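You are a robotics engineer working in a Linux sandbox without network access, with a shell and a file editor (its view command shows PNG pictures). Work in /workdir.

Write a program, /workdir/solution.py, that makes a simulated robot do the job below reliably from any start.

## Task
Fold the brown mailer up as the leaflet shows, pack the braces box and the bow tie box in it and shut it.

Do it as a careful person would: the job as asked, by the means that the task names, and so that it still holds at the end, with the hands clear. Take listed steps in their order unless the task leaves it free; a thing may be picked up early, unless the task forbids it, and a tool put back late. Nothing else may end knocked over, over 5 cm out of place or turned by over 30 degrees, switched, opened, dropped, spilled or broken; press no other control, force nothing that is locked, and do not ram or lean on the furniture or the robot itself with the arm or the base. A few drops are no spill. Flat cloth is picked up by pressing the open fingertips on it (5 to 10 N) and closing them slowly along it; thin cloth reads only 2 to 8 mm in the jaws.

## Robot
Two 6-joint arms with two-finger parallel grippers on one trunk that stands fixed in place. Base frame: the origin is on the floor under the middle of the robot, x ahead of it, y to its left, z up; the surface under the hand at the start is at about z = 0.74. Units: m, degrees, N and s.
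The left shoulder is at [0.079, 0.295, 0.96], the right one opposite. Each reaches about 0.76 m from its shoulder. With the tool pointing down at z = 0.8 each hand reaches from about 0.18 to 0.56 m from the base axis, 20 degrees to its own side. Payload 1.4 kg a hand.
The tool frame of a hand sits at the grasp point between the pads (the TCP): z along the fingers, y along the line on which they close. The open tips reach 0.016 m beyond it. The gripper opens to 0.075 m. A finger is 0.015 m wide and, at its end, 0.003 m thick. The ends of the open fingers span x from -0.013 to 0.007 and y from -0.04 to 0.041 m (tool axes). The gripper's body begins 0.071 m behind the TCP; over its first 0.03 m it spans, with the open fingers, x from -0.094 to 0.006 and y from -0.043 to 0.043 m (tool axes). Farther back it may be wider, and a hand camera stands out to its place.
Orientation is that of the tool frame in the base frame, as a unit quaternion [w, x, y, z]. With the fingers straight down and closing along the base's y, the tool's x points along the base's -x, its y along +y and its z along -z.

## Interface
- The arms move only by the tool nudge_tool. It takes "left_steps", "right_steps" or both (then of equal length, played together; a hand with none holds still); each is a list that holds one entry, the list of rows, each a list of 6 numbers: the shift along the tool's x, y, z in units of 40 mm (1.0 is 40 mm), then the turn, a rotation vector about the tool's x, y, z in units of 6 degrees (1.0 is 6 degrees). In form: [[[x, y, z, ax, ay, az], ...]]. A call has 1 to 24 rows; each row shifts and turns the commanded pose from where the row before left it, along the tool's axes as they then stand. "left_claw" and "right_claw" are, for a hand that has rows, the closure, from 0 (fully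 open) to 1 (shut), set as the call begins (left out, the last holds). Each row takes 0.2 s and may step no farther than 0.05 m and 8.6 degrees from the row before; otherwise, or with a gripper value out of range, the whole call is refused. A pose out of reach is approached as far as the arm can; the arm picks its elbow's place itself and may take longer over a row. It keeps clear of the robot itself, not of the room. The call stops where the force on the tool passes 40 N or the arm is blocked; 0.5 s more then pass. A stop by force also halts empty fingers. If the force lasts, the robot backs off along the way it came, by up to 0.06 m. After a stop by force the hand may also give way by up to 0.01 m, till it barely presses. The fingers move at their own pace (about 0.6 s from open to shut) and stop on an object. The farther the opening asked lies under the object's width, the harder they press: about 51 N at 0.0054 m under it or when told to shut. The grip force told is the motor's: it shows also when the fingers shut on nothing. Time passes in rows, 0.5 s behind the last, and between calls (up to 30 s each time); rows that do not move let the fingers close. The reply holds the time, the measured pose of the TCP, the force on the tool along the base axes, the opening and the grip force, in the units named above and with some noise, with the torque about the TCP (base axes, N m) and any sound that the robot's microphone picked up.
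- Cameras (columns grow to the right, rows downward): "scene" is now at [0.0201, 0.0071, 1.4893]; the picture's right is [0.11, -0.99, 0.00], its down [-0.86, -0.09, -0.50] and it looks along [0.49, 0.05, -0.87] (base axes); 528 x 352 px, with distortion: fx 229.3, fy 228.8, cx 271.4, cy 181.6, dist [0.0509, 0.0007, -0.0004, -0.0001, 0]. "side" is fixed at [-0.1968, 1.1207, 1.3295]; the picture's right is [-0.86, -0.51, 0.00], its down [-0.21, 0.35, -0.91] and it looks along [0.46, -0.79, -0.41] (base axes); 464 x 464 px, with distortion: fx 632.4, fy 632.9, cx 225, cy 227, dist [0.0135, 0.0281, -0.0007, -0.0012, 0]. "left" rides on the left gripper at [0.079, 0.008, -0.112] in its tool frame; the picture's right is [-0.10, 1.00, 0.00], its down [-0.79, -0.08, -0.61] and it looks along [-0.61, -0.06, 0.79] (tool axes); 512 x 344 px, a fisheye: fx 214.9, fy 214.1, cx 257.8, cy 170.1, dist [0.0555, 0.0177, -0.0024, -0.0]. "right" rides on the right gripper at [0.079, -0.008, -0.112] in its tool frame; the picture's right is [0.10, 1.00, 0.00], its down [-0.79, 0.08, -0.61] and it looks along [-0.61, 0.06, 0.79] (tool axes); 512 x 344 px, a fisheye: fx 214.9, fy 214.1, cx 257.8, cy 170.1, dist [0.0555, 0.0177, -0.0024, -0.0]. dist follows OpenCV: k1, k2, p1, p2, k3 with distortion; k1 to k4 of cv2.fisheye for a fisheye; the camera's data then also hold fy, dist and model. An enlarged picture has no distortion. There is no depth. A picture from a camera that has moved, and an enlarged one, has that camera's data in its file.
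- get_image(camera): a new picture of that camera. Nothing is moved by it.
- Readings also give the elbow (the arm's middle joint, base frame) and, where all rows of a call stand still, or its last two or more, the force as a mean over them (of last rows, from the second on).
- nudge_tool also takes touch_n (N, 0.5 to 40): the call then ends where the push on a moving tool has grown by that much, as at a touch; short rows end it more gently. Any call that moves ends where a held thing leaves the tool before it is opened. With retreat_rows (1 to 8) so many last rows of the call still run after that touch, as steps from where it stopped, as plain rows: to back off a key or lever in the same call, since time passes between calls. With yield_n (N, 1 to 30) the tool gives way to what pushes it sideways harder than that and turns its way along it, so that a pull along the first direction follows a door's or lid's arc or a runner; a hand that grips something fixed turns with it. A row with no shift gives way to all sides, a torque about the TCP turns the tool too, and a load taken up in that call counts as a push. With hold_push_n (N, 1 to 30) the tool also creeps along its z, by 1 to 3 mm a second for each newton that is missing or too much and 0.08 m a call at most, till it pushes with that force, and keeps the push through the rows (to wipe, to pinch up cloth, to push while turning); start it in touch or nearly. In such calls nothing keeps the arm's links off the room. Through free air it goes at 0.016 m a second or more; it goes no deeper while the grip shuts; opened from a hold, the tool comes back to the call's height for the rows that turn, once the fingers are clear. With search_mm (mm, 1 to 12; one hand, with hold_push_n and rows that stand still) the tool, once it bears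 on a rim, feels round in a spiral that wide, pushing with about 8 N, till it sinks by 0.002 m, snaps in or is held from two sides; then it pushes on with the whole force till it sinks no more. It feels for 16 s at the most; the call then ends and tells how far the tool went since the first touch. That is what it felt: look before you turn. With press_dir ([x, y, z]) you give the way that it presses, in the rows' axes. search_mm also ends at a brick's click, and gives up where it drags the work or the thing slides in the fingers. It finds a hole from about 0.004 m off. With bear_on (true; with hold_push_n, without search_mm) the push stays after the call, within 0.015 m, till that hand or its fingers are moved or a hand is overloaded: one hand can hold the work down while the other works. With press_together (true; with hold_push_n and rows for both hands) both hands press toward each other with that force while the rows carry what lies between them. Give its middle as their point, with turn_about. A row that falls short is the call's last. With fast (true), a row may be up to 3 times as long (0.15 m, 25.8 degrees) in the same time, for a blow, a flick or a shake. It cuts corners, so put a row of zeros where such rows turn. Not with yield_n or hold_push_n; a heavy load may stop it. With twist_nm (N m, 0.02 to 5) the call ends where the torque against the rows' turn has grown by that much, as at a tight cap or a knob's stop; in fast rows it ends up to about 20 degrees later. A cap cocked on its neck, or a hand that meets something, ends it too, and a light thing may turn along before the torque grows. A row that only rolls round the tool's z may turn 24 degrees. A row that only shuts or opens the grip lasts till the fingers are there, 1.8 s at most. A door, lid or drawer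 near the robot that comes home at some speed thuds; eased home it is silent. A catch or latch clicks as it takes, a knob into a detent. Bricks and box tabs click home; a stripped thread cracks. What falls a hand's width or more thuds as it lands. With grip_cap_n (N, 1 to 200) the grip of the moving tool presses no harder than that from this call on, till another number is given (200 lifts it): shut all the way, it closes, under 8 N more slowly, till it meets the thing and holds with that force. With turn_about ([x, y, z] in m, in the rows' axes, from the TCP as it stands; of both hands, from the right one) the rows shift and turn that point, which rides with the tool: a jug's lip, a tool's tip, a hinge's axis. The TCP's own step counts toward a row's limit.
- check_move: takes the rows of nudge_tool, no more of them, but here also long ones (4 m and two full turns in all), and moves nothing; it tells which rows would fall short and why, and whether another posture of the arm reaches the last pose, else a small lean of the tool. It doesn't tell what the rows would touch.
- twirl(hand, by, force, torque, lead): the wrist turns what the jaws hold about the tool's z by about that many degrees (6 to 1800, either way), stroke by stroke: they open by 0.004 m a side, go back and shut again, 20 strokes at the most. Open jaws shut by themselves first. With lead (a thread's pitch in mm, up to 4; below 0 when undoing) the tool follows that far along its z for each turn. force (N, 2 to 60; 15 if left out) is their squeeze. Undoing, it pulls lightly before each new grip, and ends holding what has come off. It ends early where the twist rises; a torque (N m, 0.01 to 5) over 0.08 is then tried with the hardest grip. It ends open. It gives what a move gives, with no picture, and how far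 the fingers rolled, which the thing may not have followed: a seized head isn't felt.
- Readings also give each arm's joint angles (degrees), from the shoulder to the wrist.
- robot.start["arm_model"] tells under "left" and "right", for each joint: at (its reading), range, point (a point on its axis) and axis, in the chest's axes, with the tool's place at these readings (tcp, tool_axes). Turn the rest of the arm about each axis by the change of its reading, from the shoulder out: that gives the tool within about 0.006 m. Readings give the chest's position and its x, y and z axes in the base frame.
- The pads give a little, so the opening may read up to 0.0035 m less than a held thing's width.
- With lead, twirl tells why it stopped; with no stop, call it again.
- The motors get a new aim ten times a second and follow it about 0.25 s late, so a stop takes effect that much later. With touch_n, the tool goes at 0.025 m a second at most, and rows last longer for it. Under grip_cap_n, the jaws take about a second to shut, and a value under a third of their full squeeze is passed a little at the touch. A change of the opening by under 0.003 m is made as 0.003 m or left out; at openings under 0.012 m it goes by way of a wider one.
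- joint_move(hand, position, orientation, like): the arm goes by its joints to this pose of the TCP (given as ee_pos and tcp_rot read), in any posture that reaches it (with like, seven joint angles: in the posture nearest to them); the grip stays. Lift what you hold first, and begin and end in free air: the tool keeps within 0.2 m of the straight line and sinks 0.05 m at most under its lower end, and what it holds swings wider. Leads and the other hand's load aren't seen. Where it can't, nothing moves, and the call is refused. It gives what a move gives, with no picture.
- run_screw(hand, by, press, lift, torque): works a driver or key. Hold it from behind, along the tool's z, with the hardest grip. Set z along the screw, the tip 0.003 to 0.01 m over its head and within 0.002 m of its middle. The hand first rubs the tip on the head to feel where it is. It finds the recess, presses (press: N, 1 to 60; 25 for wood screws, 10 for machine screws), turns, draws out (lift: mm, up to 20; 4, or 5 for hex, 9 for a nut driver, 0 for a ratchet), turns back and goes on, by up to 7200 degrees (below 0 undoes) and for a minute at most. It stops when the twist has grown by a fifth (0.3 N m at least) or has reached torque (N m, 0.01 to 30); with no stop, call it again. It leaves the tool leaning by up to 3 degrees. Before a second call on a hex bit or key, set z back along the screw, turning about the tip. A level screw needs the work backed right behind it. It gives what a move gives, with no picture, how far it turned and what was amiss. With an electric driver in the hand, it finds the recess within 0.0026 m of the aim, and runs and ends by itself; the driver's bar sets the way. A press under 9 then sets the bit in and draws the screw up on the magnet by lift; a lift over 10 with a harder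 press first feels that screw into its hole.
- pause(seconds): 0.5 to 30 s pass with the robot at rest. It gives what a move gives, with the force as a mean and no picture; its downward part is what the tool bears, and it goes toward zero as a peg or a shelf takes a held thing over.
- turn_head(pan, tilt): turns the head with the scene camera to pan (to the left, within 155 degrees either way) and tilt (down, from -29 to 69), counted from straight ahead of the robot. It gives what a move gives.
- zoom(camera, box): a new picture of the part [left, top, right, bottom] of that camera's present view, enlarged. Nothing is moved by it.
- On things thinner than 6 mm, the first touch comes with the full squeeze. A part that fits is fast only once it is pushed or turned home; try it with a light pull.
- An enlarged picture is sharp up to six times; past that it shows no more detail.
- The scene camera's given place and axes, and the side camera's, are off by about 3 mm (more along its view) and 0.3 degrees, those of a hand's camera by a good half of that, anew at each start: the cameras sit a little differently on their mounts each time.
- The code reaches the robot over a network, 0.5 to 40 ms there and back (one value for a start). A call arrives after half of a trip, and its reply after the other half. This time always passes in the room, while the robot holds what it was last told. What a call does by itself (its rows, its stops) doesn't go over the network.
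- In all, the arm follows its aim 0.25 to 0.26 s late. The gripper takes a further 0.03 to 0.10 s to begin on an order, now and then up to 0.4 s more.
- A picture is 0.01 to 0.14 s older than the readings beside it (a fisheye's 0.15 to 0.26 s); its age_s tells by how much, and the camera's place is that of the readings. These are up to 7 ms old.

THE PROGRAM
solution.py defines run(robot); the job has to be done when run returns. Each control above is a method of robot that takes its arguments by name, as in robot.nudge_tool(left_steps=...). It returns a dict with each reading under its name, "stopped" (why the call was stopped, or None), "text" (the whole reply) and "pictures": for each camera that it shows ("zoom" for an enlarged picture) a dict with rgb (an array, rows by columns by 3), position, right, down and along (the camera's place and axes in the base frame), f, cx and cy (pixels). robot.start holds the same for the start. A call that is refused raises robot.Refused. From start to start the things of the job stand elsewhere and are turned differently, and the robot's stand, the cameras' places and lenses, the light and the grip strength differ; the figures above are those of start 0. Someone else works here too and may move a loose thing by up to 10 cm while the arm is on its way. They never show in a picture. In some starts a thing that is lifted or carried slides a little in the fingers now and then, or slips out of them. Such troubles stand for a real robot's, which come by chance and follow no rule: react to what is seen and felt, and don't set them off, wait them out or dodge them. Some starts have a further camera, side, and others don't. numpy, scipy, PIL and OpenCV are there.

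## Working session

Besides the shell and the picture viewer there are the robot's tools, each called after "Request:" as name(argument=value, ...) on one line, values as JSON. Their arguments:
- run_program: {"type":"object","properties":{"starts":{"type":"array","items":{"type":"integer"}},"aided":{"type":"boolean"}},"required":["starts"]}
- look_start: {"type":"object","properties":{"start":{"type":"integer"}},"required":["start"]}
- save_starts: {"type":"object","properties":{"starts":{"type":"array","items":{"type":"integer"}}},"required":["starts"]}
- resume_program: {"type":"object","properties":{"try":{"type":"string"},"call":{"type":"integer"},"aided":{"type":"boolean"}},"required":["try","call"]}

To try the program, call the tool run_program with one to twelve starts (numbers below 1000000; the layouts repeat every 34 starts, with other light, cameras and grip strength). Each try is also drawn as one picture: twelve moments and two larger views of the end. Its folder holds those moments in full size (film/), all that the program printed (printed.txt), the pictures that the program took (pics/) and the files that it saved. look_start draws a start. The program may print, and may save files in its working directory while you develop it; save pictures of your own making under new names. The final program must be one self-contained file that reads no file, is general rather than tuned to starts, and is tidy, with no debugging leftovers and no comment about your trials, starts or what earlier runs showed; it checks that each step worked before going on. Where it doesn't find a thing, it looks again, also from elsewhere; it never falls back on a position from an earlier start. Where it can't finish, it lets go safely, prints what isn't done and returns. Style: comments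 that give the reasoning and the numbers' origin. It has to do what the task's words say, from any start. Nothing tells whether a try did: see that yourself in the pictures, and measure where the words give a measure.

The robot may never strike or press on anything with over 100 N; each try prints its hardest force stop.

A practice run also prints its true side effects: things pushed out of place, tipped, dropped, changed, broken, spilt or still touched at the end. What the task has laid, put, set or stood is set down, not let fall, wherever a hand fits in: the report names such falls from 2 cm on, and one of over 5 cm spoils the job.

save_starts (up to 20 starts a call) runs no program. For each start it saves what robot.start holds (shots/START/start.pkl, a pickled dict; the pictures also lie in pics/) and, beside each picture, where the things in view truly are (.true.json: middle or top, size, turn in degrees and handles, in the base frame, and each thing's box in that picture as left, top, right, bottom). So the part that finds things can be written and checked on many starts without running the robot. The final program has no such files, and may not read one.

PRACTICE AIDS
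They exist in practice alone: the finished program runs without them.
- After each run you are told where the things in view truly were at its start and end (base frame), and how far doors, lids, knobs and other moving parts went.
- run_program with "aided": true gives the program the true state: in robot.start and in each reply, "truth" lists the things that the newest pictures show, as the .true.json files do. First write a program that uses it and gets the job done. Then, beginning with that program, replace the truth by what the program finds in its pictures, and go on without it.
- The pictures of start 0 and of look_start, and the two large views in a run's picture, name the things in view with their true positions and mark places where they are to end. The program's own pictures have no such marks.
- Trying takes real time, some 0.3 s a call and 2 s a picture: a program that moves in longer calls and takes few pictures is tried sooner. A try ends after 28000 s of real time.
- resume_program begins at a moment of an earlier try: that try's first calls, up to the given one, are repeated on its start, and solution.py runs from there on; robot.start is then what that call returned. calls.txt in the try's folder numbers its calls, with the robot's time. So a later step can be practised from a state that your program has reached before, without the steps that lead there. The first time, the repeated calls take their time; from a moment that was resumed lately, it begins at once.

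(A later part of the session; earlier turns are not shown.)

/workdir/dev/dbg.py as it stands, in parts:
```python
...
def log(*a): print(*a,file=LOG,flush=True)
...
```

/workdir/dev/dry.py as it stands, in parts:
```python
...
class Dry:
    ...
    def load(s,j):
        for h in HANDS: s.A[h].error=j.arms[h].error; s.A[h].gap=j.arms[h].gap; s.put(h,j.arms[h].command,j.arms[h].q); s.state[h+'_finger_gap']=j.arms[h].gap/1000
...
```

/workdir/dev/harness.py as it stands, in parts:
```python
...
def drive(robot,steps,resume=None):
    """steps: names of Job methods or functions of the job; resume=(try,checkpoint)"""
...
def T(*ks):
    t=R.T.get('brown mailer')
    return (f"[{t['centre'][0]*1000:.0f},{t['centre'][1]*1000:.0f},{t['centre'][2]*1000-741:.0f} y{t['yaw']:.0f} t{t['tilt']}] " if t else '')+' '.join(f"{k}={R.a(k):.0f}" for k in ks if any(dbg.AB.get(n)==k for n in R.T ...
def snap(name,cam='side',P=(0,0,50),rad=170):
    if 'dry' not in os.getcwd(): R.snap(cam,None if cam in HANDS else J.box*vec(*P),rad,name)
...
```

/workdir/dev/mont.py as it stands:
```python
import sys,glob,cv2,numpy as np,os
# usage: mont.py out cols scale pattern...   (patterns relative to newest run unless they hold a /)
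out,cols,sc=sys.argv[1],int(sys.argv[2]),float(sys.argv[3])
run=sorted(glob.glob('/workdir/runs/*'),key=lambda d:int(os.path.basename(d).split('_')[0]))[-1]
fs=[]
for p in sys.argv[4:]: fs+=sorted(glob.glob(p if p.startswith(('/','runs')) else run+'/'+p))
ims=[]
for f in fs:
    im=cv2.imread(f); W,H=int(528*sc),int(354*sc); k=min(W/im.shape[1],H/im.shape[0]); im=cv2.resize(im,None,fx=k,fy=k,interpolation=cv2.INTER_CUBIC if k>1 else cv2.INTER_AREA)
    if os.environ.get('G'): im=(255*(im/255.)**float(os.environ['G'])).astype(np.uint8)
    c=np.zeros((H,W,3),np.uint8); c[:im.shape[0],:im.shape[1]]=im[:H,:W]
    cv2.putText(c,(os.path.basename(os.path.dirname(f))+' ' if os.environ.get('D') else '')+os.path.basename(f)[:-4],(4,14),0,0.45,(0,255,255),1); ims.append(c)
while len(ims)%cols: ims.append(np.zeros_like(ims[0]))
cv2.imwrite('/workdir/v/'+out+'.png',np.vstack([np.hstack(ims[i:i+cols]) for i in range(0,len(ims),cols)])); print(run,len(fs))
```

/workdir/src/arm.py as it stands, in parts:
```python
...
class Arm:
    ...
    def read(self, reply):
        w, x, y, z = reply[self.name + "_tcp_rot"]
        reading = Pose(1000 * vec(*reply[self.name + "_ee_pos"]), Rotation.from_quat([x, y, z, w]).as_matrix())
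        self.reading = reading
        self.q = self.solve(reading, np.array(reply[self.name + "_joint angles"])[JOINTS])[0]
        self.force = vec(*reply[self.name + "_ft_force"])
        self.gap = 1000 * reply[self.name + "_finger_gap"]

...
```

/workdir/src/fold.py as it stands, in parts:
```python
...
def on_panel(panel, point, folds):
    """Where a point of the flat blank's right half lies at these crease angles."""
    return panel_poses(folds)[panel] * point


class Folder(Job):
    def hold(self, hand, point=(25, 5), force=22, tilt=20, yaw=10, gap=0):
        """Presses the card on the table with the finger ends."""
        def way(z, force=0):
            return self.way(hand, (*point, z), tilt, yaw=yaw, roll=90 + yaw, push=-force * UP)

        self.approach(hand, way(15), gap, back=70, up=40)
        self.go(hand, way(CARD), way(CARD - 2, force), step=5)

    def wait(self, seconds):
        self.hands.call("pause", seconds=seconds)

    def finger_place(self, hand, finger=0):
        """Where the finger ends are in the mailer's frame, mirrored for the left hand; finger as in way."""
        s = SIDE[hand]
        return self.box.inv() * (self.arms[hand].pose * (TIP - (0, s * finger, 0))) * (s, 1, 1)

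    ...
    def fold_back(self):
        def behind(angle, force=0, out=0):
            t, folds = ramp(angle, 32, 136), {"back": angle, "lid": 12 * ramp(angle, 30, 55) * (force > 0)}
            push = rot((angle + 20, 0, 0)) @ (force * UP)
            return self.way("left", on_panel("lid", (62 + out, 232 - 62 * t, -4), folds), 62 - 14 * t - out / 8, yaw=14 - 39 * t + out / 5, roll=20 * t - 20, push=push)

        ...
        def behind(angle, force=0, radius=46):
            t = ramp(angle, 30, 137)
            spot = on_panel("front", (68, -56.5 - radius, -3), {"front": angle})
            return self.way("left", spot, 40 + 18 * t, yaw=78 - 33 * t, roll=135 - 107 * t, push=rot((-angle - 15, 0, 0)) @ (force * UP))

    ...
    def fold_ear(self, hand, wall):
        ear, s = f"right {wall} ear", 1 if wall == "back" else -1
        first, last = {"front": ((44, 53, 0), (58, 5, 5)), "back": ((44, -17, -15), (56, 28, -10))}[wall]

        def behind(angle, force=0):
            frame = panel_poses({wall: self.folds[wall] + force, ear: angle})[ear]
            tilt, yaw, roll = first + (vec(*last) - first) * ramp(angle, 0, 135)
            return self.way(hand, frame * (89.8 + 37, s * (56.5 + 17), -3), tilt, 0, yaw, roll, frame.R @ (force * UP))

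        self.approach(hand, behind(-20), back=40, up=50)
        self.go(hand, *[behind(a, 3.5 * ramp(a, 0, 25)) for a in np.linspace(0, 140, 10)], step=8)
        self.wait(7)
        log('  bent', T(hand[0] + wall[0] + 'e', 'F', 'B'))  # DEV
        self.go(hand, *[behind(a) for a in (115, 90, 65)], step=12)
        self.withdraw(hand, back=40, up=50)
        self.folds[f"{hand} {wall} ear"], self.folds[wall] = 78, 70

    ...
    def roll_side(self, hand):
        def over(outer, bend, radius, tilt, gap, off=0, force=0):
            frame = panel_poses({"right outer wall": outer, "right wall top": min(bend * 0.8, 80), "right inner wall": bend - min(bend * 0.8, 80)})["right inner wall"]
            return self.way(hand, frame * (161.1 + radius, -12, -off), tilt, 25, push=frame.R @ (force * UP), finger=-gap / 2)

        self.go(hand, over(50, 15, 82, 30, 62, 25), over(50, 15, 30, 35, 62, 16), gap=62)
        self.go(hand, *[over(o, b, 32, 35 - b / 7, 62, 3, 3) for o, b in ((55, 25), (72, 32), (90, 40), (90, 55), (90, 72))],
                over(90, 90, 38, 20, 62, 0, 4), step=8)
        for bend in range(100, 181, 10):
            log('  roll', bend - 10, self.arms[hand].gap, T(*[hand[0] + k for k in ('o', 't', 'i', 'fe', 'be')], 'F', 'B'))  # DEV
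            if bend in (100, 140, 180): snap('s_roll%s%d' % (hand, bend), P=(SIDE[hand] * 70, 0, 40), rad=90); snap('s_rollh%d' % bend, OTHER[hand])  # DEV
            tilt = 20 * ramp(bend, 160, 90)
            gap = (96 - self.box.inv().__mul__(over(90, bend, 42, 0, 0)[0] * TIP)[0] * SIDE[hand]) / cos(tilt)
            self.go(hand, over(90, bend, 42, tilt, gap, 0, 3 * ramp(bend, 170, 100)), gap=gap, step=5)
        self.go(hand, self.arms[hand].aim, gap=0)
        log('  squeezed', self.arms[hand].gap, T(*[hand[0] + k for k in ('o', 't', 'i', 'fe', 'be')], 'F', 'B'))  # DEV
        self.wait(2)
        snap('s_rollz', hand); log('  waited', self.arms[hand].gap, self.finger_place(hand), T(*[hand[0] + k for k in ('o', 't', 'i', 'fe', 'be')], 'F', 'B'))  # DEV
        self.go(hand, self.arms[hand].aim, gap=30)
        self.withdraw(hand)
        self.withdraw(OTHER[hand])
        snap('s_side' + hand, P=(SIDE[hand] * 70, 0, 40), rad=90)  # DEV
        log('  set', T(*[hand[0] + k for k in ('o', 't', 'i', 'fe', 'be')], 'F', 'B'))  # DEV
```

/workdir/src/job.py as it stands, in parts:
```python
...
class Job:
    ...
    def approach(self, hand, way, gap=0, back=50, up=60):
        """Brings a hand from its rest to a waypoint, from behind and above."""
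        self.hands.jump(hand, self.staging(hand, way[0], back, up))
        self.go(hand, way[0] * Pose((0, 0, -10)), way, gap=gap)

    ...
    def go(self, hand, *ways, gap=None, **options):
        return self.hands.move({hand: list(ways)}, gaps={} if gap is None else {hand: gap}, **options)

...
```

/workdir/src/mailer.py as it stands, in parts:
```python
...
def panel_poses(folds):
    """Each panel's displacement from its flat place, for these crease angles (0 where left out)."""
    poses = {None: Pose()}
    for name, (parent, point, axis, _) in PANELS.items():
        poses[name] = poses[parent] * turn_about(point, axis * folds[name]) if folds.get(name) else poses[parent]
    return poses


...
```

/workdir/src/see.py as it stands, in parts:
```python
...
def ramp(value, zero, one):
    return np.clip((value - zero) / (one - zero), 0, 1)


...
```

View /workdir/v/m.png

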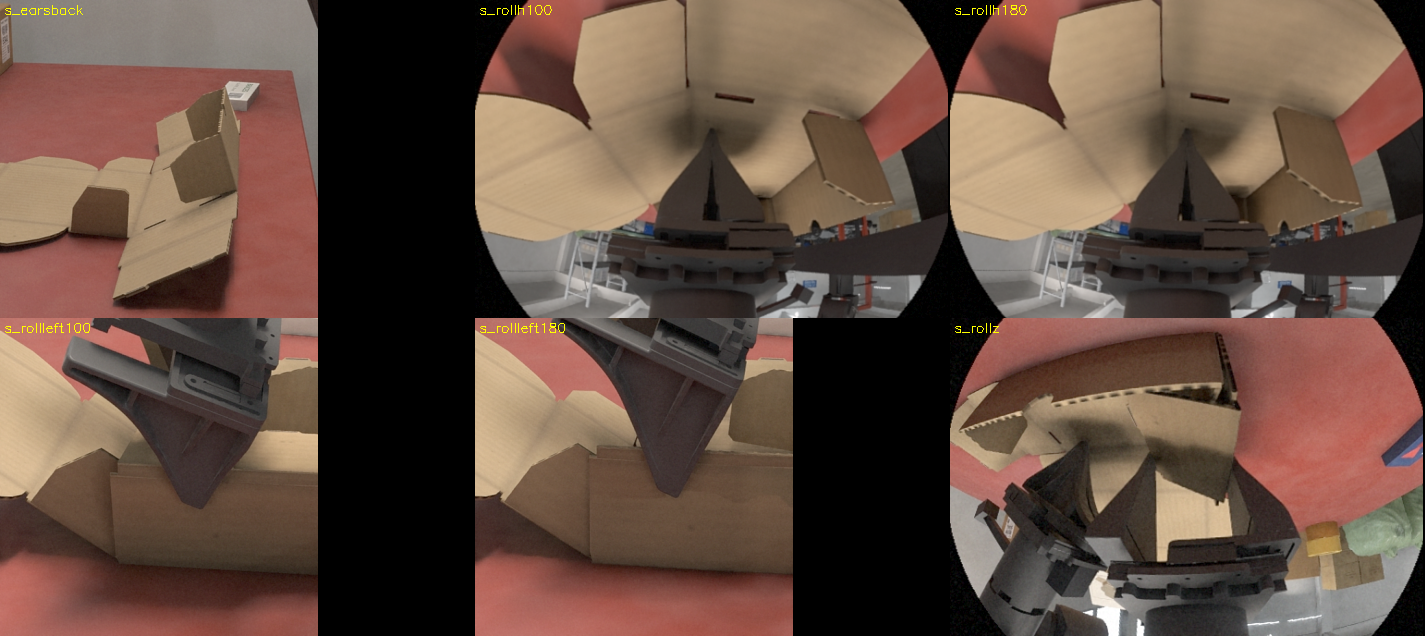

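```bash
cd /workdir && python3 - <<'E'
s=open('src/fold.py').read()
s=s.replace('''        def behind(angle, force=0):
            frame = panel_poses({wall: self.folds[wall] + force, ear: angle})[ear]''','''        def behind(angle, force=0, out=0):
            frame = panel_poses({wall: self.folds[wall] + force, ear: angle})[ear]''')
s=s.replace('''frame * (89.8 + 37, s * (56.5 + 17), -3)''','''frame * (89.8 + 37 + out, s * (56.5 + 17), -3)''')
s=s.replace('''        self.approach(hand, behind(-20), back=40, up=50)
        self.go(hand, *[behind''','''        self.approach(hand, behind(-18, out=30), back=25, up=50)
        self.go(hand, behind(-25), *[behind''')
s=s.replace('''        self.go(hand, *[over(o, b, 32, 35 - b / 7, 62, 3, 3) for o, b in ((55, 25), (72, 32), (90, 40), (90, 55), (90, 72))],
                over(90, 90, 38, 20, 62, 0, 4), step=8)
''','''        for o, b in ((55, 25), (72, 32), (90, 40), (90, 55), (90, 72)):
            self.go(hand, over(o, b, 32, 35 - b / 7, 62, 3, 3), step=8)
            log('  roll', o, b, self.finger_place(hand, -31), T(*[hand[0] + k for k in ('o', 't', 'i', 'fe', 'be')], 'F', 'B'))  # DEV
        self.go(hand, over(90, 90, 38, 20, 62, 0, 4), step=8)
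''')
s=s.replace("log('  roll', bend - 10, self.arms[hand].gap, ","log('  roll', bend - 10, round(self.arms[hand].gap), self.finger_place(hand, -self.arms[hand].gap / 2), ")
open('src/fold.py','w').write(s)
E
cat > solution.py <<'E'
import sys; sys.path.insert(0,'/workdir/dev')
from harness import *
def run(robot): drive(robot,[('fold_ears','back'),('raise_side','left'),('roll_side','left')],('053_start33','carry'))
E
python3 dev/dry.py 33 2>&1 | tail -20
```

```text
dry ok
```

Request:
resume_program(try="053_start33", call=219, aided=true)

```text
start 33: the program ran to its end; ended at 491 s after 85 calls; force stops 0; side effects: none; picture: runs/054_start33/film.png
truly, at the start (base frame, m): brown mailer middle [0.35, -0.066, 0.741], turned -94.0 degrees; braces box middle [0.349, -0.449, 0.749], turned 81.0 degrees; brown mailer inside top [0.354, -0.066, 0.743], turned -94.0 degrees; bow tie box middle [0.418, 0.261, 0.749], turned -157.0 degrees; brown mailer right inner wall middle [0.336, -0.256, 0.741], turned to 0.0 degrees (shut 90.0, open 0.0); brown mailer left wall top middle [0.362, 0.092, 0.741], turned to 0.0 degrees (shut 90.0, open 0.0); brown mailer left outer wall middle [0.359, 0.058, 0.741], turned to -0.0 degrees (shut 90.0, open 0.0); brown mailer left front ear middle [0.273, 0.055, 0.741], turned to -0.0 degrees (shut 90.0, open 0.0); brown mailer right wall top middle [0.338, -0.223, 0.741], turned to 0.0 degrees (shut 90.0, open 0.0); brown mailer left inner wall middle [0.364, 0.125, 0.741], turned to 0.0 degrees (shut 90.0, open 0.0); brown mailer right outer wall middle [0.341, -0.189, 0.741], turned to -0.0 degrees (shut 90.0, open 0.0); brown mailer right back ear middle [0.427, -0.187, 0.741], turned to 0.0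 degrees (shut 90.0, open 0.0); brown mailer left back ear middle [0.444, 0.042, 0.741], turned to 0.0 degrees (shut 90.0, open 0.0); brown mailer right front ear middle [0.256, -0.174, 0.741], turned to -0.0 degrees (shut 90.0, open 0.0); brown mailer front wall middle [0.263, -0.059, 0.741], turned to -0.0 degrees (shut 90.0, open 0.0); brown mailer back wall middle [0.437, -0.072, 0.741], turned to -0.0 degrees (shut 90.0, open 0.0)
truly, at the end (base frame, m): brown mailer middle [0.384, 0.013, 0.741], turned -90.0 degrees; braces box middle [0.349, -0.449, 0.749], turned 81.0 degrees; brown mailer inside top [0.388, 0.013, 0.743], turned -90.0 degrees; bow tie box middle [0.419, 0.371, 0.749], turned -179.0 degrees; brown mailer right inner wall middle [0.384, -0.175, 0.756], turned to 27.2 degrees (shut 90.0, open 0.0); brown mailer left wall top middle [0.384, 0.143, 0.794], turned to 32.8 degrees (shut 90.0, open 0.0); brown mailer left inner wall middle [0.384, 0.115, 0.809], turned to 70.8 degrees (shut 90.0, open 0.0); brown mailer left lid wing middle [0.464, 0.117, 0.856], turned to 0.0 degrees (shut 90.0, open 0.0); brown mailer right wall top middle [0.384, -0.145, 0.742], turned to 1.0 degrees (shut 90.0, open 0.0); brown mailer left outer wall middle [0.384, 0.124, 0.766], turned to 53.1 degrees (shut 90.0, open 0.0); brown mailer left front ear middle [0.347, 0.105, 0.775], turned to 83.6 degrees (shut 90.0, open 0.0); brown mailer right lid wing middle [0.467, -0.092, 0.855], turned to -8.3 degrees (shut 90.0, open 0.0); brown mailer right front ear middle [0.347, -0.08, 0.775], turned to 82.9 degrees (shut 90.0, open 0.0); brown mailer left back ear middle [0.422, 0.106, 0.775], turned to 82.3 degrees (shut 90.0, open 0.0); brown mailer right outer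 wall middle [0.384, -0.111, 0.742], turned to 0.2 degrees (shut 90.0, open 0.0); brown mailer right back ear middle [0.422, -0.082, 0.775], turned to 79.7 degrees (shut 90.0, open 0.0)
truly, parts that move: brown mailer right inner wall turns from 90 (shut) to 0 (open) degrees: 0 at the start, 0 to 32.5 on the way, 27.2 at the end; brown mailer left wall top turns from 90 (shut) to 0 (open) degrees: 0 at the start, 0 to 64.7 on the way, 32.8 at the end; brown mailer left outer wall turns from 90 (shut) to 0 (open) degrees: -0 at the start, -0 to 93.9 on the way, 53.1 at the end; brown mailer left front ear turns from 90 (shut) to 0 (open) degrees: -0 at the start, -1.4 to 141.9 on the way, 83.6 at the end; brown mailer right wall top turns from 90 (shut) to 0 (open) degrees: 0 at the start, 0 to 2.2 on the way, 1 at the end; brown mailer left inner wall turns from 90 (shut) to 0 (open) degrees: 0 at the start, 0 to 123.9 on the way, 70.8 at the end; brown mailer right outer wall turns from 90 (shut) to 0 (open) degrees: -0 at the start, -0 to 2.3 on the way, 0.2 at the end; brown mailer right back ear turns from 90 (shut) to 0 (open) degrees: 0 at the start, -1 to 135.8 on the way, 79.7 at the end
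```

```bash
cd /workdir && dev/L; G=0.7 python3 dev/mont.py m 3 0.9 's_earsb*' 's_rollleft1[08]*' 's_rollz*' 's_side*'
```

```text
  bent [383,12,0 y-89 t0] lbe=140 F=80 B=67
  bent [383,12,0 y-89 t0] rbe=136 F=80 B=64
  pushed [382,12,0 y-90 t0] F=80 B=88
  track [391.4   8.  -90.1] [382,12,0 y-90 t0] 
  set [382,12,0 y-90 t0] F=80 B=79 lfe=83 rfe=83 lbe=82 rbe=80 lw=0 rw=-8
== fold_ears_back call 254 t 416
  lifted [218.1   0.   -1.9] [382,12,0 y-90 t0] ro=0 rt=1 ri=27 lo=6 lt=6 li=5
  lifted [217.9   0.   -1.9] [383,11,0 y-90 t0] ro=0 rt=1 ri=27 lo=6 lt=6 li=6
  pinched 2.1 [383,11,0 y-90 t0] ro=0 rt=1 ri=27 lo=8 lt=14 li=14
  raised [386,12,1 y-92 t0] lo=90 lt=6 li=5 lfe=90 lbe=90 F=79 B=78
== raise_side_left call 273 t 458
  roll 55 25 [133.4 -12.6  93.2] [384,12,0 y-90 t0] lo=69 lt=2 li=2 lfe=84 lbe=83 F=79 B=77
  roll 72 32 [104.1 -14.2  99.7] [384,12,0 y-90 t0] lo=86 lt=2 li=2 lfe=88 lbe=88 F=78 B=77
  roll 90 40 [ 73.5 -14.6  94.2] [384,12,0 y-90 t0] lo=94 lt=19 li=13 lfe=109 lbe=106 F=78 B=76
  roll 90 55 [ 66.2 -14.6  88.4] [384,12,0 y-90 t0] lo=94 lt=32 li=13 lfe=109 lbe=106 F=78 B=76
  roll 90 72 [ 60.  -14.6  79.6] [384,12,0 y-90 t0] lo=94 lt=50 li=13 lfe=109 lbe=105 F=78 B=76
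  roll 90 62 [ 53.5 -14.   64.2] [384,12,0 y-90 t0] lo=94 lt=64 li=27 lfe=108 lbe=106 F=78 B=77
  roll 100 53 [ 47.5 -12.3  57.4] [384,12,0 y-90 t0] lo=94 lt=65 li=35 lfe=107 lbe=107 F=78 B=78
  roll 110 50 [ 48.1 -11.9  51.9] [384,12,0 y-90 t0] lo=93 lt=60 li=47 lfe=106 lbe=106 F=78 B=77
  roll 120 47 [ 49.5 -11.2  45.7] [384,12,0 y-90 t0] lo=92 lt=58 li=60 lfe=97 lbe=100 F=78 B=77
  roll 130 43 [ 54.3 -10.5  39.5] [384,12,0 y-90 t0] lo=90 lt=57 li=72 lfe=94 lbe=96 F=78 B=77
  roll 140 38 [ 58.1 -10.3  35. ] [384,12,0 y-90 t0] lo=90 lt=55 li=82 lfe=93 lbe=94 F=78 B=77
  roll 150 30 [ 65.8 -10.   30.4] [384,12,0 y-90 t0] lo=89 lt=51 li=99 lfe=89 lbe=89 F=78 B=77
   >> 291 stopped in row 1 (left hand): the held thing left the tool; the commanded pose is now the measured one ['stopped in row 1 (left hand): the held thing left the tool; the commanded pose is now the measured one']
  roll 160 26 [70.2 -9.4 29.8] [384,12,0 y-90 t0] lo=89 lt=48 li=106 lfe=89 lbe=89 F=79 B=77
  roll 170 20 [76.9 -9.5 28.2] [384,12,0 y-90 t0] lo=90 lt=49 li=113 lfe=89 lbe=89 F=79 B=78
  squeezed 8.4 [384,12,0 y-90 t0] lo=90 lt=55 li=124 lfe=90 lbe=90 F=80 B=79
  waited 8.1 [91.8 -8.9 26. ] [385,12,0 y-90 t0] lo=90 lt=57 li=123 lfe=90 lbe=90 F=80 B=80
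  set [384,13,0 y-90 t0] lo=53 lt=33 li=71 lfe=84 lbe=82 F=80 B=79
== roll_side_left call 304 t 491
/workdir/runs/054_start33 5
```

View /workdir/v/m.png

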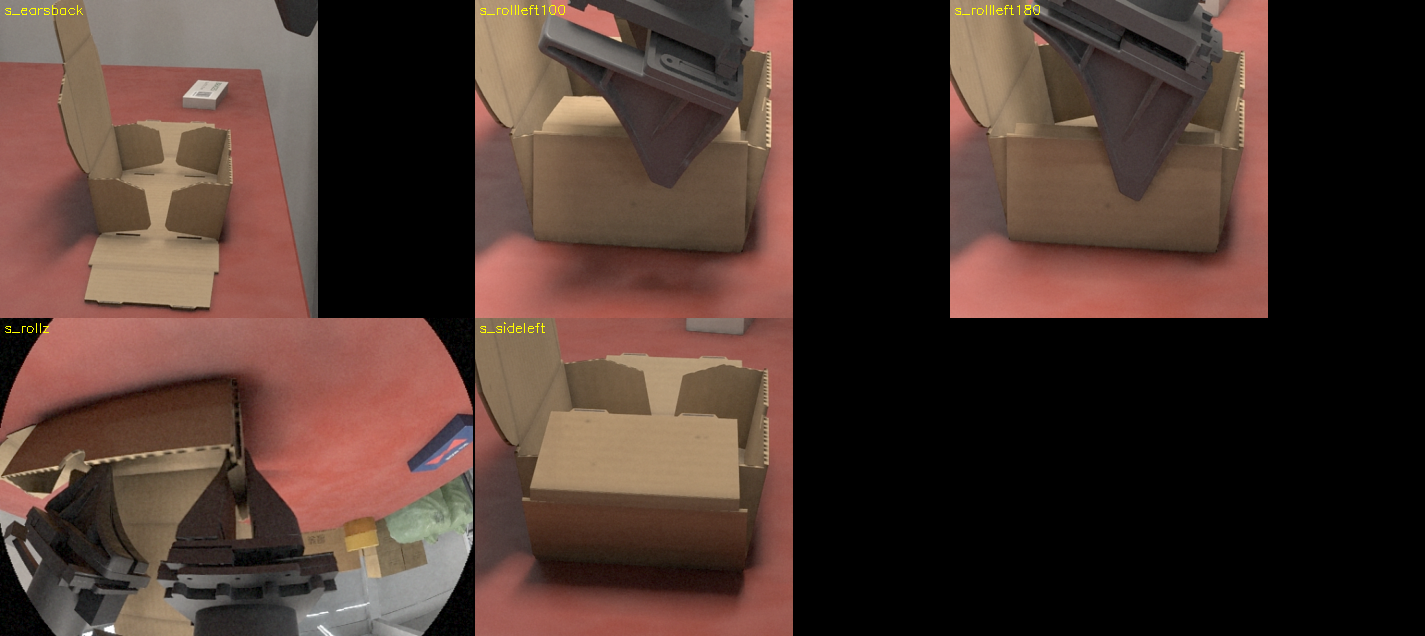

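```bash
cd /workdir && grep -E '(F|B)=1[3-9][0-9]' runs/*/log.txt | cut -c1-200 | tail -30; python3 - <<'E'
import json
T=json.load(open('/workdir/shots/33/pics/000_scene.true.json'))['things']
for t in T[:8]: print(t)
E
```

```text
runs/049_start33/log.txt:  bent [439,11,0 y-91 t0] F=135 lfe=-1 rfe=-1
{'name': 'brown mailer', 'centre': [0.35, -0.066, 0.741], 'size': [0.186, 0.113, 0.003], 'yaw': -94.0, 'tilt': 0, 'foot_top_z': [0.74, 0.743], 'box': [246, 170, 303, 205]}
{'name': 'braces box', 'centre': [0.349, -0.449, 0.749], 'size': [0.12, 0.052, 0.018], 'yaw': 81.0, 'tilt': 0, 'foot_top_z': [0.74, 0.758], 'box': [365, 164, 406, 179]}
{'name': 'brown mailer inside', 'top': [0.354, -0.066, 0.743], 'size': [0.142, 0.086], 'yaw': -94.0}
{'name': 'bow tie box', 'centre': [0.418, 0.261, 0.749], 'size': [0.11, 0.055, 0.018], 'yaw': -157.0, 'tilt': 0, 'foot_top_z': [0.74, 0.758], 'box': [160, 165, 190, 199]}
{'name': 'brown mailer right inner wall', 'centre': [0.336, -0.256, 0.741], 'handles': [[0.334, -0.279, 0.741]], 'moves': 'turns', 'axis': [-1.0, 0.07, 0.0], 'pivot': [0.338, -0.226, 0.741], 'now': 0.0, 'shut_open': [90.0, 0.0], 'box': [318, 169, 341, 199]}
{'name': 'brown mailer left wall top', 'centre': [0.362, 0.092, 0.741], 'moves': 'turns', 'axis': [1.0, -0.07, 0.0], 'pivot': [0.361, 0.088, 0.741], 'now': 0.0, 'shut_open': [90.0, 0.0], 'box': [225, 176, 228, 206]}
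{'name': 'brown mailer left outer wall', 'centre': [0.359, 0.058, 0.741], 'moves': 'turns', 'axis': [1.0, -0.07, 0.0], 'pivot': [0.357, 0.027, 0.741], 'now': -0.0, 'shut_open': [90.0, 0.0], 'box': [228, 174, 246, 207]}
{'name': 'brown mailer left front ear', 'centre': [0.273, 0.055, 0.741], 'handles': [[0.278, 0.074, 0.741]], 'moves': 'turns', 'axis': [1.0, -0.07, 0.0], 'pivot': [0.269, 0.03, 0.741], 'now': -0.0, 'shut_open': [90.0, 0.0], 'box': [232, 206, 248, 223]}
```

```bash
cd /workdir && grep -E '1[34][0-9]' runs/0[0-4]*/log.txt | grep -E 'F|B' | grep -v '==' | cut -c1-170 | tail -40; grep -ohE '(front|back) wall turns[^;]*' runs/*/printed.txt | sort | uniq | head
```

```text
runs/015_start2/log.txt:192  right p [ 365.2 -190.2  812.9] err [-1.5 -0.1 -1.2] [ 0.4  0.2 -0.3] F [-0.5, -0.3, -0.5] gap 0.075 q [  41.5   22.6  131.8   23.3  120.2 -10
runs/015_start2/log.txt:198  right p [ 343.8 -199.8  865.4] err [-0.8  0.3 -1.1] [ 0.5  0.2 -0.2] F [1.1, 1.0, -0.6] gap 0.075 q [ 41.9  -0.5 147.    9.1 117.5 -78.3]
runs/015_start20/log.txt:20  left p [443.7 134.7 807.9] err [-1.2  0.6 -0.8] [-0.1  0.4  0. ] F [0.2, -0.3, -0.7] gap 0.075 q [  24.4   34.2   99.9   42.1   78.8 -110.6]
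runs/015_start20/log.txt:23  left p [407.8 202.1 829.4] err [-0.4 -0.3 -1.1] [-0.2  0.4 -0.2] F [1.0, -1.1, -0.3] gap 0.075 q [  29.8   13.9  138.2    4.2  106.3 -105. ]
runs/015_start20/log.txt:35  left p [336.7 136.5 814. ] err [-1.2  0.  -1.4] [-0.3  0.3  0.1] F [1.1, 0.3, -0.9] gap 0.075 q [ 42.2  12.9 135.3  18.7  97.3 -93.5]
runs/015_start20/log.txt:38  left p [316.5  56.1 819.9] err [ 0.3  0.1 -0.3] [ 0.3 -0.2 -0.1] F [0.0, -0.7, 0.2] gap 0.075 q [ 28.7  16.4 135.6  10.8  72.1 110.3]
runs/015_start20/log.txt:47  left p [362.8 147.4 855.7] err [ 0.4  1.3 -1. ] [ 0.4 -0.2 -0.2] F [-1.9, 1.0, -1.1] gap 0.075 q [ 16.5  23.5 107.1  42.6  68.   -2.7]
runs/015_start20/log.txt:68  left p [449.7 147.3 843.2] err [-0.5 -0.3 -0.1] [-0.3  0.3  0.4] F [-0.3, -0.5, 1.1] gap 0.075 q [ 41.8  51.9  81.5  59.5 135.2 -65. ]
runs/015_start20/log.txt:71  left p [340.3 234.4 816.8] err [-0.   0.7  0.1] [ 0.4  0.1 -0.3] F [1.7, -0.6, -0.1] gap 0.075 q [ 24.8   9.  137.5  18.3  98.1 -52.7]
runs/015_start20/log.txt:77  left p [347.6 148.8 877.9] err [-0.9  0.  -0.9] [-0.3 -0.   0.3] F [1.2, -2.4, -0.8] gap 0.075 q [ 53.2  37.3 101.8  68.4 130.8 -70.8]
runs/015_start20/log.txt:83  left p [341.8 210.9 830.2] err [-0.6 -0.5 -0.8] [-0.4  0.3  0.1] F [2.4, 0.4, -1.0] gap 0.075 q [ 22.3   0.8 143.   17.7  83.5 -90.7]
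runs/015_start20/log.txt:95  left p [350.4 133.6 809.4] err [-0.1  0.3 -1.4] [ 0.4 -0.1 -0. ] F [-0.3, -0.4, -0.2] gap 0.075 q [  4.2  28.4 135.2   7.9  47.6  97.1]
runs/015_start20/log.txt:101  left p [393.7 207.2 822.6] err [-0.5 -0.5 -1.9] [-0.3  0.5  0.2] F [2.0, -0.1, -1.2] gap 0.075 q [ 38.4  25.  130.9  12.1 127.  -83.2]
runs/015_start20/log.txt:107  left p [333.5 130.8 835.9] err [-0.1  0.8 -0.9] [0.1 0.1 0.3] F [1.0, 0.0, 0.1] gap 0.075 q [ 15.8  14.6 129.2  17.3  62.4  17.2]
runs/015_start20/log.txt:132  right p [409.5 -41.9 823.4] err [-1.3  0.1 -1.4] [-0.2  0.4 -0.3] F [2.4, 1.6, -1.3] gap 0.075 q [ 41.4  47.   74.7  53.   99.2 -14.5]
runs/015_start20/log.txt:135  right p [400.1 105.8 866.9] err [0.8 0.1 0.3] [-0.1 -0.4 -0.1] F [-3.9, -2.6, -0.9] gap 0.075 q [38.4 54.2 59.2 55.1 66.2 82.4]
runs/015_start20/log.txt:138  right p [361.8 -31.4 874. ] err [-1.  -0.4 -1.6] [-0.2  0.4 -0.4] F [1.4, 1.3, -0.3] gap 0.075 q [ 40.4  32.1  86.7  51.3  82.7 -16.2]
runs/015_start20/log.txt:141  right p [353.8 131.3 830.1] err [0.  0.3 1.1] [-0.2 -0.4  0.3] F [-2.6, -3.0, 1.2] gap 0.075 q [48.3 53.1 64.4 48.6 81.  70.5]
runs/015_start20/log.txt:144  right p [463.3  58.8 819. ] err [-1.4 -0.4 -2.9] [ 0.1  0.5 -0.2] F [3.4, 2.9, -0.6] gap 0.075 q [ 50.5  49.5  78.4  31.  104.1 -92.6]
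runs/015_start20/log.txt:147  right p [422.   71.5 840.3] err [-0.5  0.8 -1.8] [0.3 0.2 0.1] F [2.0, 2.4, -1.1] gap 0.075 q [  57.6   45.7   83.5   35.   114.5 -109.3]
runs/015_start20/log.txt:153  right p [347.4 -64.1 813.6] err [-0.1 -0.2 -1.2] [-0.3 -0.1  0. ] F [1.4, 0.7, -1.1] gap 0.075 q [ 21.4  22.6 139.3 -15.9  61.8  67.9]
runs/015_start33/log.txt:70  left p [311.4  29.  832.5] err [-1.3  0.2 -1.4] [-0.1  0.4 -0.1] F [1.3, -0.7, -0.3] gap 0.075 q [ 54.7   9.8 146.6 -16.2  91.8 -82. ]
runs/015_start33/log.txt:73  left p [265.6  61.2 830.1] err [ 0.2 -0.2 -0.9] [-0.   0.  -0.5] F [0.9, -0.5, -1.9] gap 0.075 q [ 59.    9.2 133.7  18.3  95.7 -56.8]
runs/015_start33/log.txt:109  left p [400.1  70.6 836.5] err [-0.8 -0.3 -1.6] [-0.2  0.3 -0.1] F [0.9, -1.0, -2.6] gap 0.075 q [ 49.4  22.6 138.1 -21.7 114.3 -90.6]
runs/015_start33/log.txt:116  right p [341.7 -73.3 833.1] err [-0.3 -0.3  0.2] [-0.1 -0.   0.3] F [0.3, 0.7, -0.2] gap 0.075 q [ 30.1  13.2 130.5  14.2  86.1  82.1]
runs/015_start33/log.txt:119  right p [232.6 -82.4 823.4] err [ 0.4  0.2 -0.8] [-0.1 -0.2 -0.4] F [0.6, 1.1, -0.4] gap 0.075 q [ 41.2  10.4 132.3  28.2  84.3  49.8]
runs/015_start33/log.txt:131  right p [ 333.2 -191.4  824.1] err [-0.6  0.6 -0.7] [ 0.3  0.2 -0.4] F [1.2, 1.3, -1.4] gap 0.075 q [ 29.7  16.7 123.3  32.5  97.6 -26.1]
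runs/015_start33/log.txt:134  right p [391.9 -79.1 862.1] err [ 1.1 -0.   0.1] [ 0.  -0.4  0.3] F [-2.4, -0.6, -0.1] gap 0.075 q [ 26.6  33.7  88.3  63.7  87.6 107.3]
runs/015_start33/log.txt:137  right p [322.5 -44.7 865.4] err [ 0.2 -0.4 -1.2] [-0.4  0.2 -0.4] F [0.9, 0.7, 0.3] gap 0.075 q [ 26.9  23.9 110.7  39.6  64.5  70.3]
runs/015_start33/log.txt:140  right p [400.6 -23.8 856.9] err [-0.4 -0.2  0.4] [ 0.1  0.1 -0.2] F [-0.9, -0.1, 0.3] gap 0.075 q [ 55.4  31.3 107.3  20.5 122.  -72.8]
runs/015_start33/log.txt:143  right p [ 287.4 -181.2  875.5] err [ 1.6 -0.2 -0.1] [-0.3 -0.4  0.2] F [1.5, 0.3, -0.7] gap 0.075 q [ 26.7   1.7 126.3  43.4  81.  -30.5]
runs/015_start33/log.txt:146  right p [ 339.1 -146.6  876.4] err [ 0.3 -0.3  0.4] [-0.3 -0.6  0.3] F [-2.2, -1.3, 0.1] gap 0.075 q [20.2 31.6 92.  65.7 72.4 -3.6]
runs/015_start33/log.txt:149  right p [276.2 -18.7 828.6] err [-0.6  0.3 -0.4] [0.2 0.3 0.4] F [1.0, 0.5, -0.7] gap 0.075 q [ 40.9  21.1 119.   27.6  78.6  63. ]
runs/015_start33/log.txt:176  right p [ 291.2 -226.2  895.9] err [0.2 1.2 0.5] [ 0.4  0.1 -0.5] F [0.4, 0.6, 1.3] gap 0.075 q [  35.7  -22.5  147.9   37.3  101.5 -103.1]
runs/015_start33/log.txt:179  right p [ 261.6 -211.3  836.9] err [1.3 0.1 0.2] [-0.1 -0.1  0.3] F [-1.2, -0.5, -0.1] gap 0.075 q [ 32.6   3.9 135.1  43.6  87.5 -69. ]
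runs/015_start33/log.txt:191  right p [ 246.  -145.9  841.1] err [-0.1  1.  -0.3] [ 0.3  0.1 -0.2] F [-1.0, -0.5, 0.1] gap 0.075 q [ 55.   22.1 117.9  55.  101.8 -44.2]
runs/015_start33/log.txt:194  right p [ 250.3 -221.4  831.7] err [-0.6  0.  -0.6] [-0.2  0.3 -0.2] F [2.0, 0.9, -0.7] gap 0.075 q [ 14.6   9.3 131.8  45.9  69.6 -46.8]
runs/015_start33/log.txt:218  right p [378.7 -73.8 845.4] err [-0.2 -0.3 -0.3] [ 0.5  0.2 -0.2] F [-1.3, -1.4, 0.6] gap 0.075 q [ 58.7  43.4 100.6  43.  141.1 -66.6]
runs/015_start33/log.txt:221  right p [ 241.3 -229.5  811.7] err [ 0.  -0.8  0. ] [-0.4  0.4  0.4] F [0.9, 0.0, -1.1] gap 0.075 q [ 28.3   7.7 138.9  36.3  89.  -37.3]
runs/049_start33/log.txt:  bent [439,11,0 y-91 t0] F=135 lfe=-1 rfe=-1
```

```bash
cd /workdir && cat > solution.py <<'E'
import sys; sys.path.insert(0,'/workdir/dev')
from harness import *
def ff(self):
    def behind(angle, force=0, radius=46):
        t = ramp(angle, 30, 137)
        spot = on_panel("front", (68, -56.5 - radius, -3), {"front": angle})
        return self.way("left", spot, 40 + 18 * t, yaw=78 - 33 * t, roll=135 - 107 * t, push=rot((-angle - 15, 0, 0)) @ (force * UP))
    self.hold("right",(25,18))
    self.approach("left", behind(8, radius=62), back=20, up=80)
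    self.go("left", behind(8, radius=50), *[behind(a, 5 * ramp(a, 10, 40) + 2 * ramp(a, 100, 137)) for a in np.linspace(15, 137, 12)], step=6)
    for a,f in ((137,7),(141,10),(145,14),(150,18),(155,24)):
        self.go('left',behind(a,f)); self.wait(1.5)
        log(a,f,self.finger_place('left'),self.arms['left'].force,T(),R.a('F'))
    self.wait(8); log(R.a('F')); snap('s_f')
    self.go("left", *[behind(a) for a in (120, 100, 80, 70)], step=15)
    log(T(),R.a('F')); self.wait(20); log(T(),R.a('F'))
def run(robot): drive(robot,[ff],('049_start33','carry'))
E
python3 dev/dry.py 33 2>&1 | tail -5
```

```text
run:17/ff:12/go:145 {'ltable': -22}
dry ok
```

Request:
resume_program(try="049_start33", call=157, aided=true)

```text
start 33: the program ran to its end; ended at 287 s after 22 calls; force stops 0; side effects: wj mailer is still touched; picture: runs/055_start33/film.png
truly, at the start (base frame, m): brown mailer middle [0.35, -0.066, 0.741], turned -94.0 degrees; braces box middle [0.349, -0.449, 0.749], turned 81.0 degrees; brown mailer inside top [0.354, -0.066, 0.743], turned -94.0 degrees; bow tie box middle [0.418, 0.261, 0.749], turned -157.0 degrees; brown mailer right inner wall middle [0.336, -0.256, 0.741], turned to 0.0 degrees (shut 90.0, open 0.0); brown mailer left wall top middle [0.362, 0.092, 0.741], turned to 0.0 degrees (shut 90.0, open 0.0); brown mailer left outer wall middle [0.359, 0.058, 0.741], turned to -0.0 degrees (shut 90.0, open 0.0); brown mailer left front ear middle [0.273, 0.055, 0.741], turned to -0.0 degrees (shut 90.0, open 0.0); brown mailer right wall top middle [0.338, -0.223, 0.741], turned to 0.0 degrees (shut 90.0, open 0.0); brown mailer left inner wall middle [0.364, 0.125, 0.741], turned to 0.0 degrees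 (shut 90.0, open 0.0); brown mailer right outer wall middle [0.341, -0.189, 0.741], turned to -0.0 degrees (shut 90.0, open 0.0); brown mailer right back ear middle [0.427, -0.187, 0.741], turned to 0.0 degrees (shut 90.0, open 0.0); brown mailer left back ear middle [0.444, 0.042, 0.741], turned to 0.0 degrees (shut 90.0, open 0.0); brown mailer right front ear middle [0.256, -0.174, 0.741], turned to -0.0 degrees (shut 90.0, open 0.0); brown mailer front wall middle [0.263, -0.059, 0.741], turned to -0.0 degrees (shut 90.0, open 0.0); brown mailer back wall middle [0.437, -0.072, 0.741], turned to -0.0 degrees (shut 90.0, open 0.0)
truly, at the end (base frame, m): brown mailer middle [0.44, 0.011, 0.741], turned -91.0 degrees; braces box middle [0.349, -0.449, 0.749], turned 81.0 degrees; brown mailer inside top [0.444, 0.011, 0.743], turned -91.0 degrees; bow tie box middle [0.419, 0.371, 0.749], turned -179.0 degrees; brown mailer left front ear middle [0.376, 0.125, 0.771], turned to -23.0 degrees (shut 90.0, open 0.0); brown mailer back wall middle [0.504, 0.01, 0.771], turned to 76.4 degrees (shut 90.0, open 0.0); brown mailer front wall middle [0.384, 0.012, 0.772], turned to 90.6 degrees (shut 90.0, open 0.0); brown mailer right back ear middle [0.501, -0.105, 0.77], turned to -0.9 degrees (shut 90.0, open 0.0); brown mailer right outer wall middle [0.438, -0.113, 0.742], turned to 0.1 degrees (shut 90.0, open 0.0); brown mailer right front ear middle [0.371, -0.1, 0.771], turned to -25.5 degrees (shut 90.0, open 0.0); brown mailer left outer wall middle [0.442, 0.135, 0.742], turned to 0.1 degrees (shut 90.0, open 0.0); brown mailer lid middle [0.523, 0.01, 0.854], turned to 0.8 degrees (shut 90.0, open 0.0); brown mailer right wall top middle [0.437, -0.147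, 0.742], turned to 1.1 degrees (shut 90.0, open 0.0); brown mailer left wall top middle [0.443, 0.169, 0.742], turned to -0.0 degrees (shut 90.0, open 0.0); brown mailer right lid wing middle [0.524, -0.095, 0.854], turned to -8.1 degrees (shut 90.0, open 0.0); brown mailer left back ear middle [0.506, 0.125, 0.77], turned to -0.9 degrees (shut 90.0, open 0.0)
truly, parts that move: brown mailer right inner wall turns from 90 (shut) to 0 (open) degrees: 0 at the start, 0 to 55.4 on the way, 27.5 at the end; brown mailer left wall top turns from 90 (shut) to 0 (open) degrees: 0 at the start, -0.1 to 0 on the way, -0 at the end; brown mailer left outer wall turns from 90 (shut) to 0 (open) degrees: -0 at the start, -0 to 3.8 on the way, 0.1 at the end; brown mailer left front ear turns from 90 (shut) to 0 (open) degrees: -0 at the start, -43.6 to 0.1 on the way, -23 at the end; brown mailer right wall top turns from 90 (shut) to 0 (open) degrees: 0 at the start, -0.1 to 14.3 on the way, 1.1 at the end; brown mailer left inner wall turns from 90 (shut) to 0 (open) degrees: 0 at the start, 0 to 0 on the way, 0 at the end; brown mailer right outer wall turns from 90 (shut) to 0 (open) degrees: -0 at the start, -0.1 to 10.3 on the way, 0.1 at the end; brown mailer right back ear turns from 90 (shut) to 0 (open) degrees: 0 at the start, -4.6 to 0.1 on the way, -0.9 at the end
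```

```bash
cd /workdir && dev/L
```

```text
137 7 [ 71.9 -23.1  32.7] [-2.9 -0.5  4.6] [440,11,0 y-91 t0]  135.0
141 10 [ 72.3 -21.3  30.7] [-2.6  0.2  4.6] [440,11,0 y-91 t0]  137.7
145 14 [ 73.2 -19.7  27.5] [-1.  -0.3  9.4] [440,11,0 y-91 t0]  140.7
150 18 [ 74.  -17.7  22.1] [-2.9 -2.6 11.3] [440,11,0 y-91 t0]  146.2
155 24 [ 75.3 -17.9  15.4] [-1.2 -2.5 15.4] [440,11,0 y-91 t0]  151.6
151.8
[440,11,0 y-91 t0]  90.6
[440,11,0 y-91 t0]  90.6
== ff call 179 t 287
```

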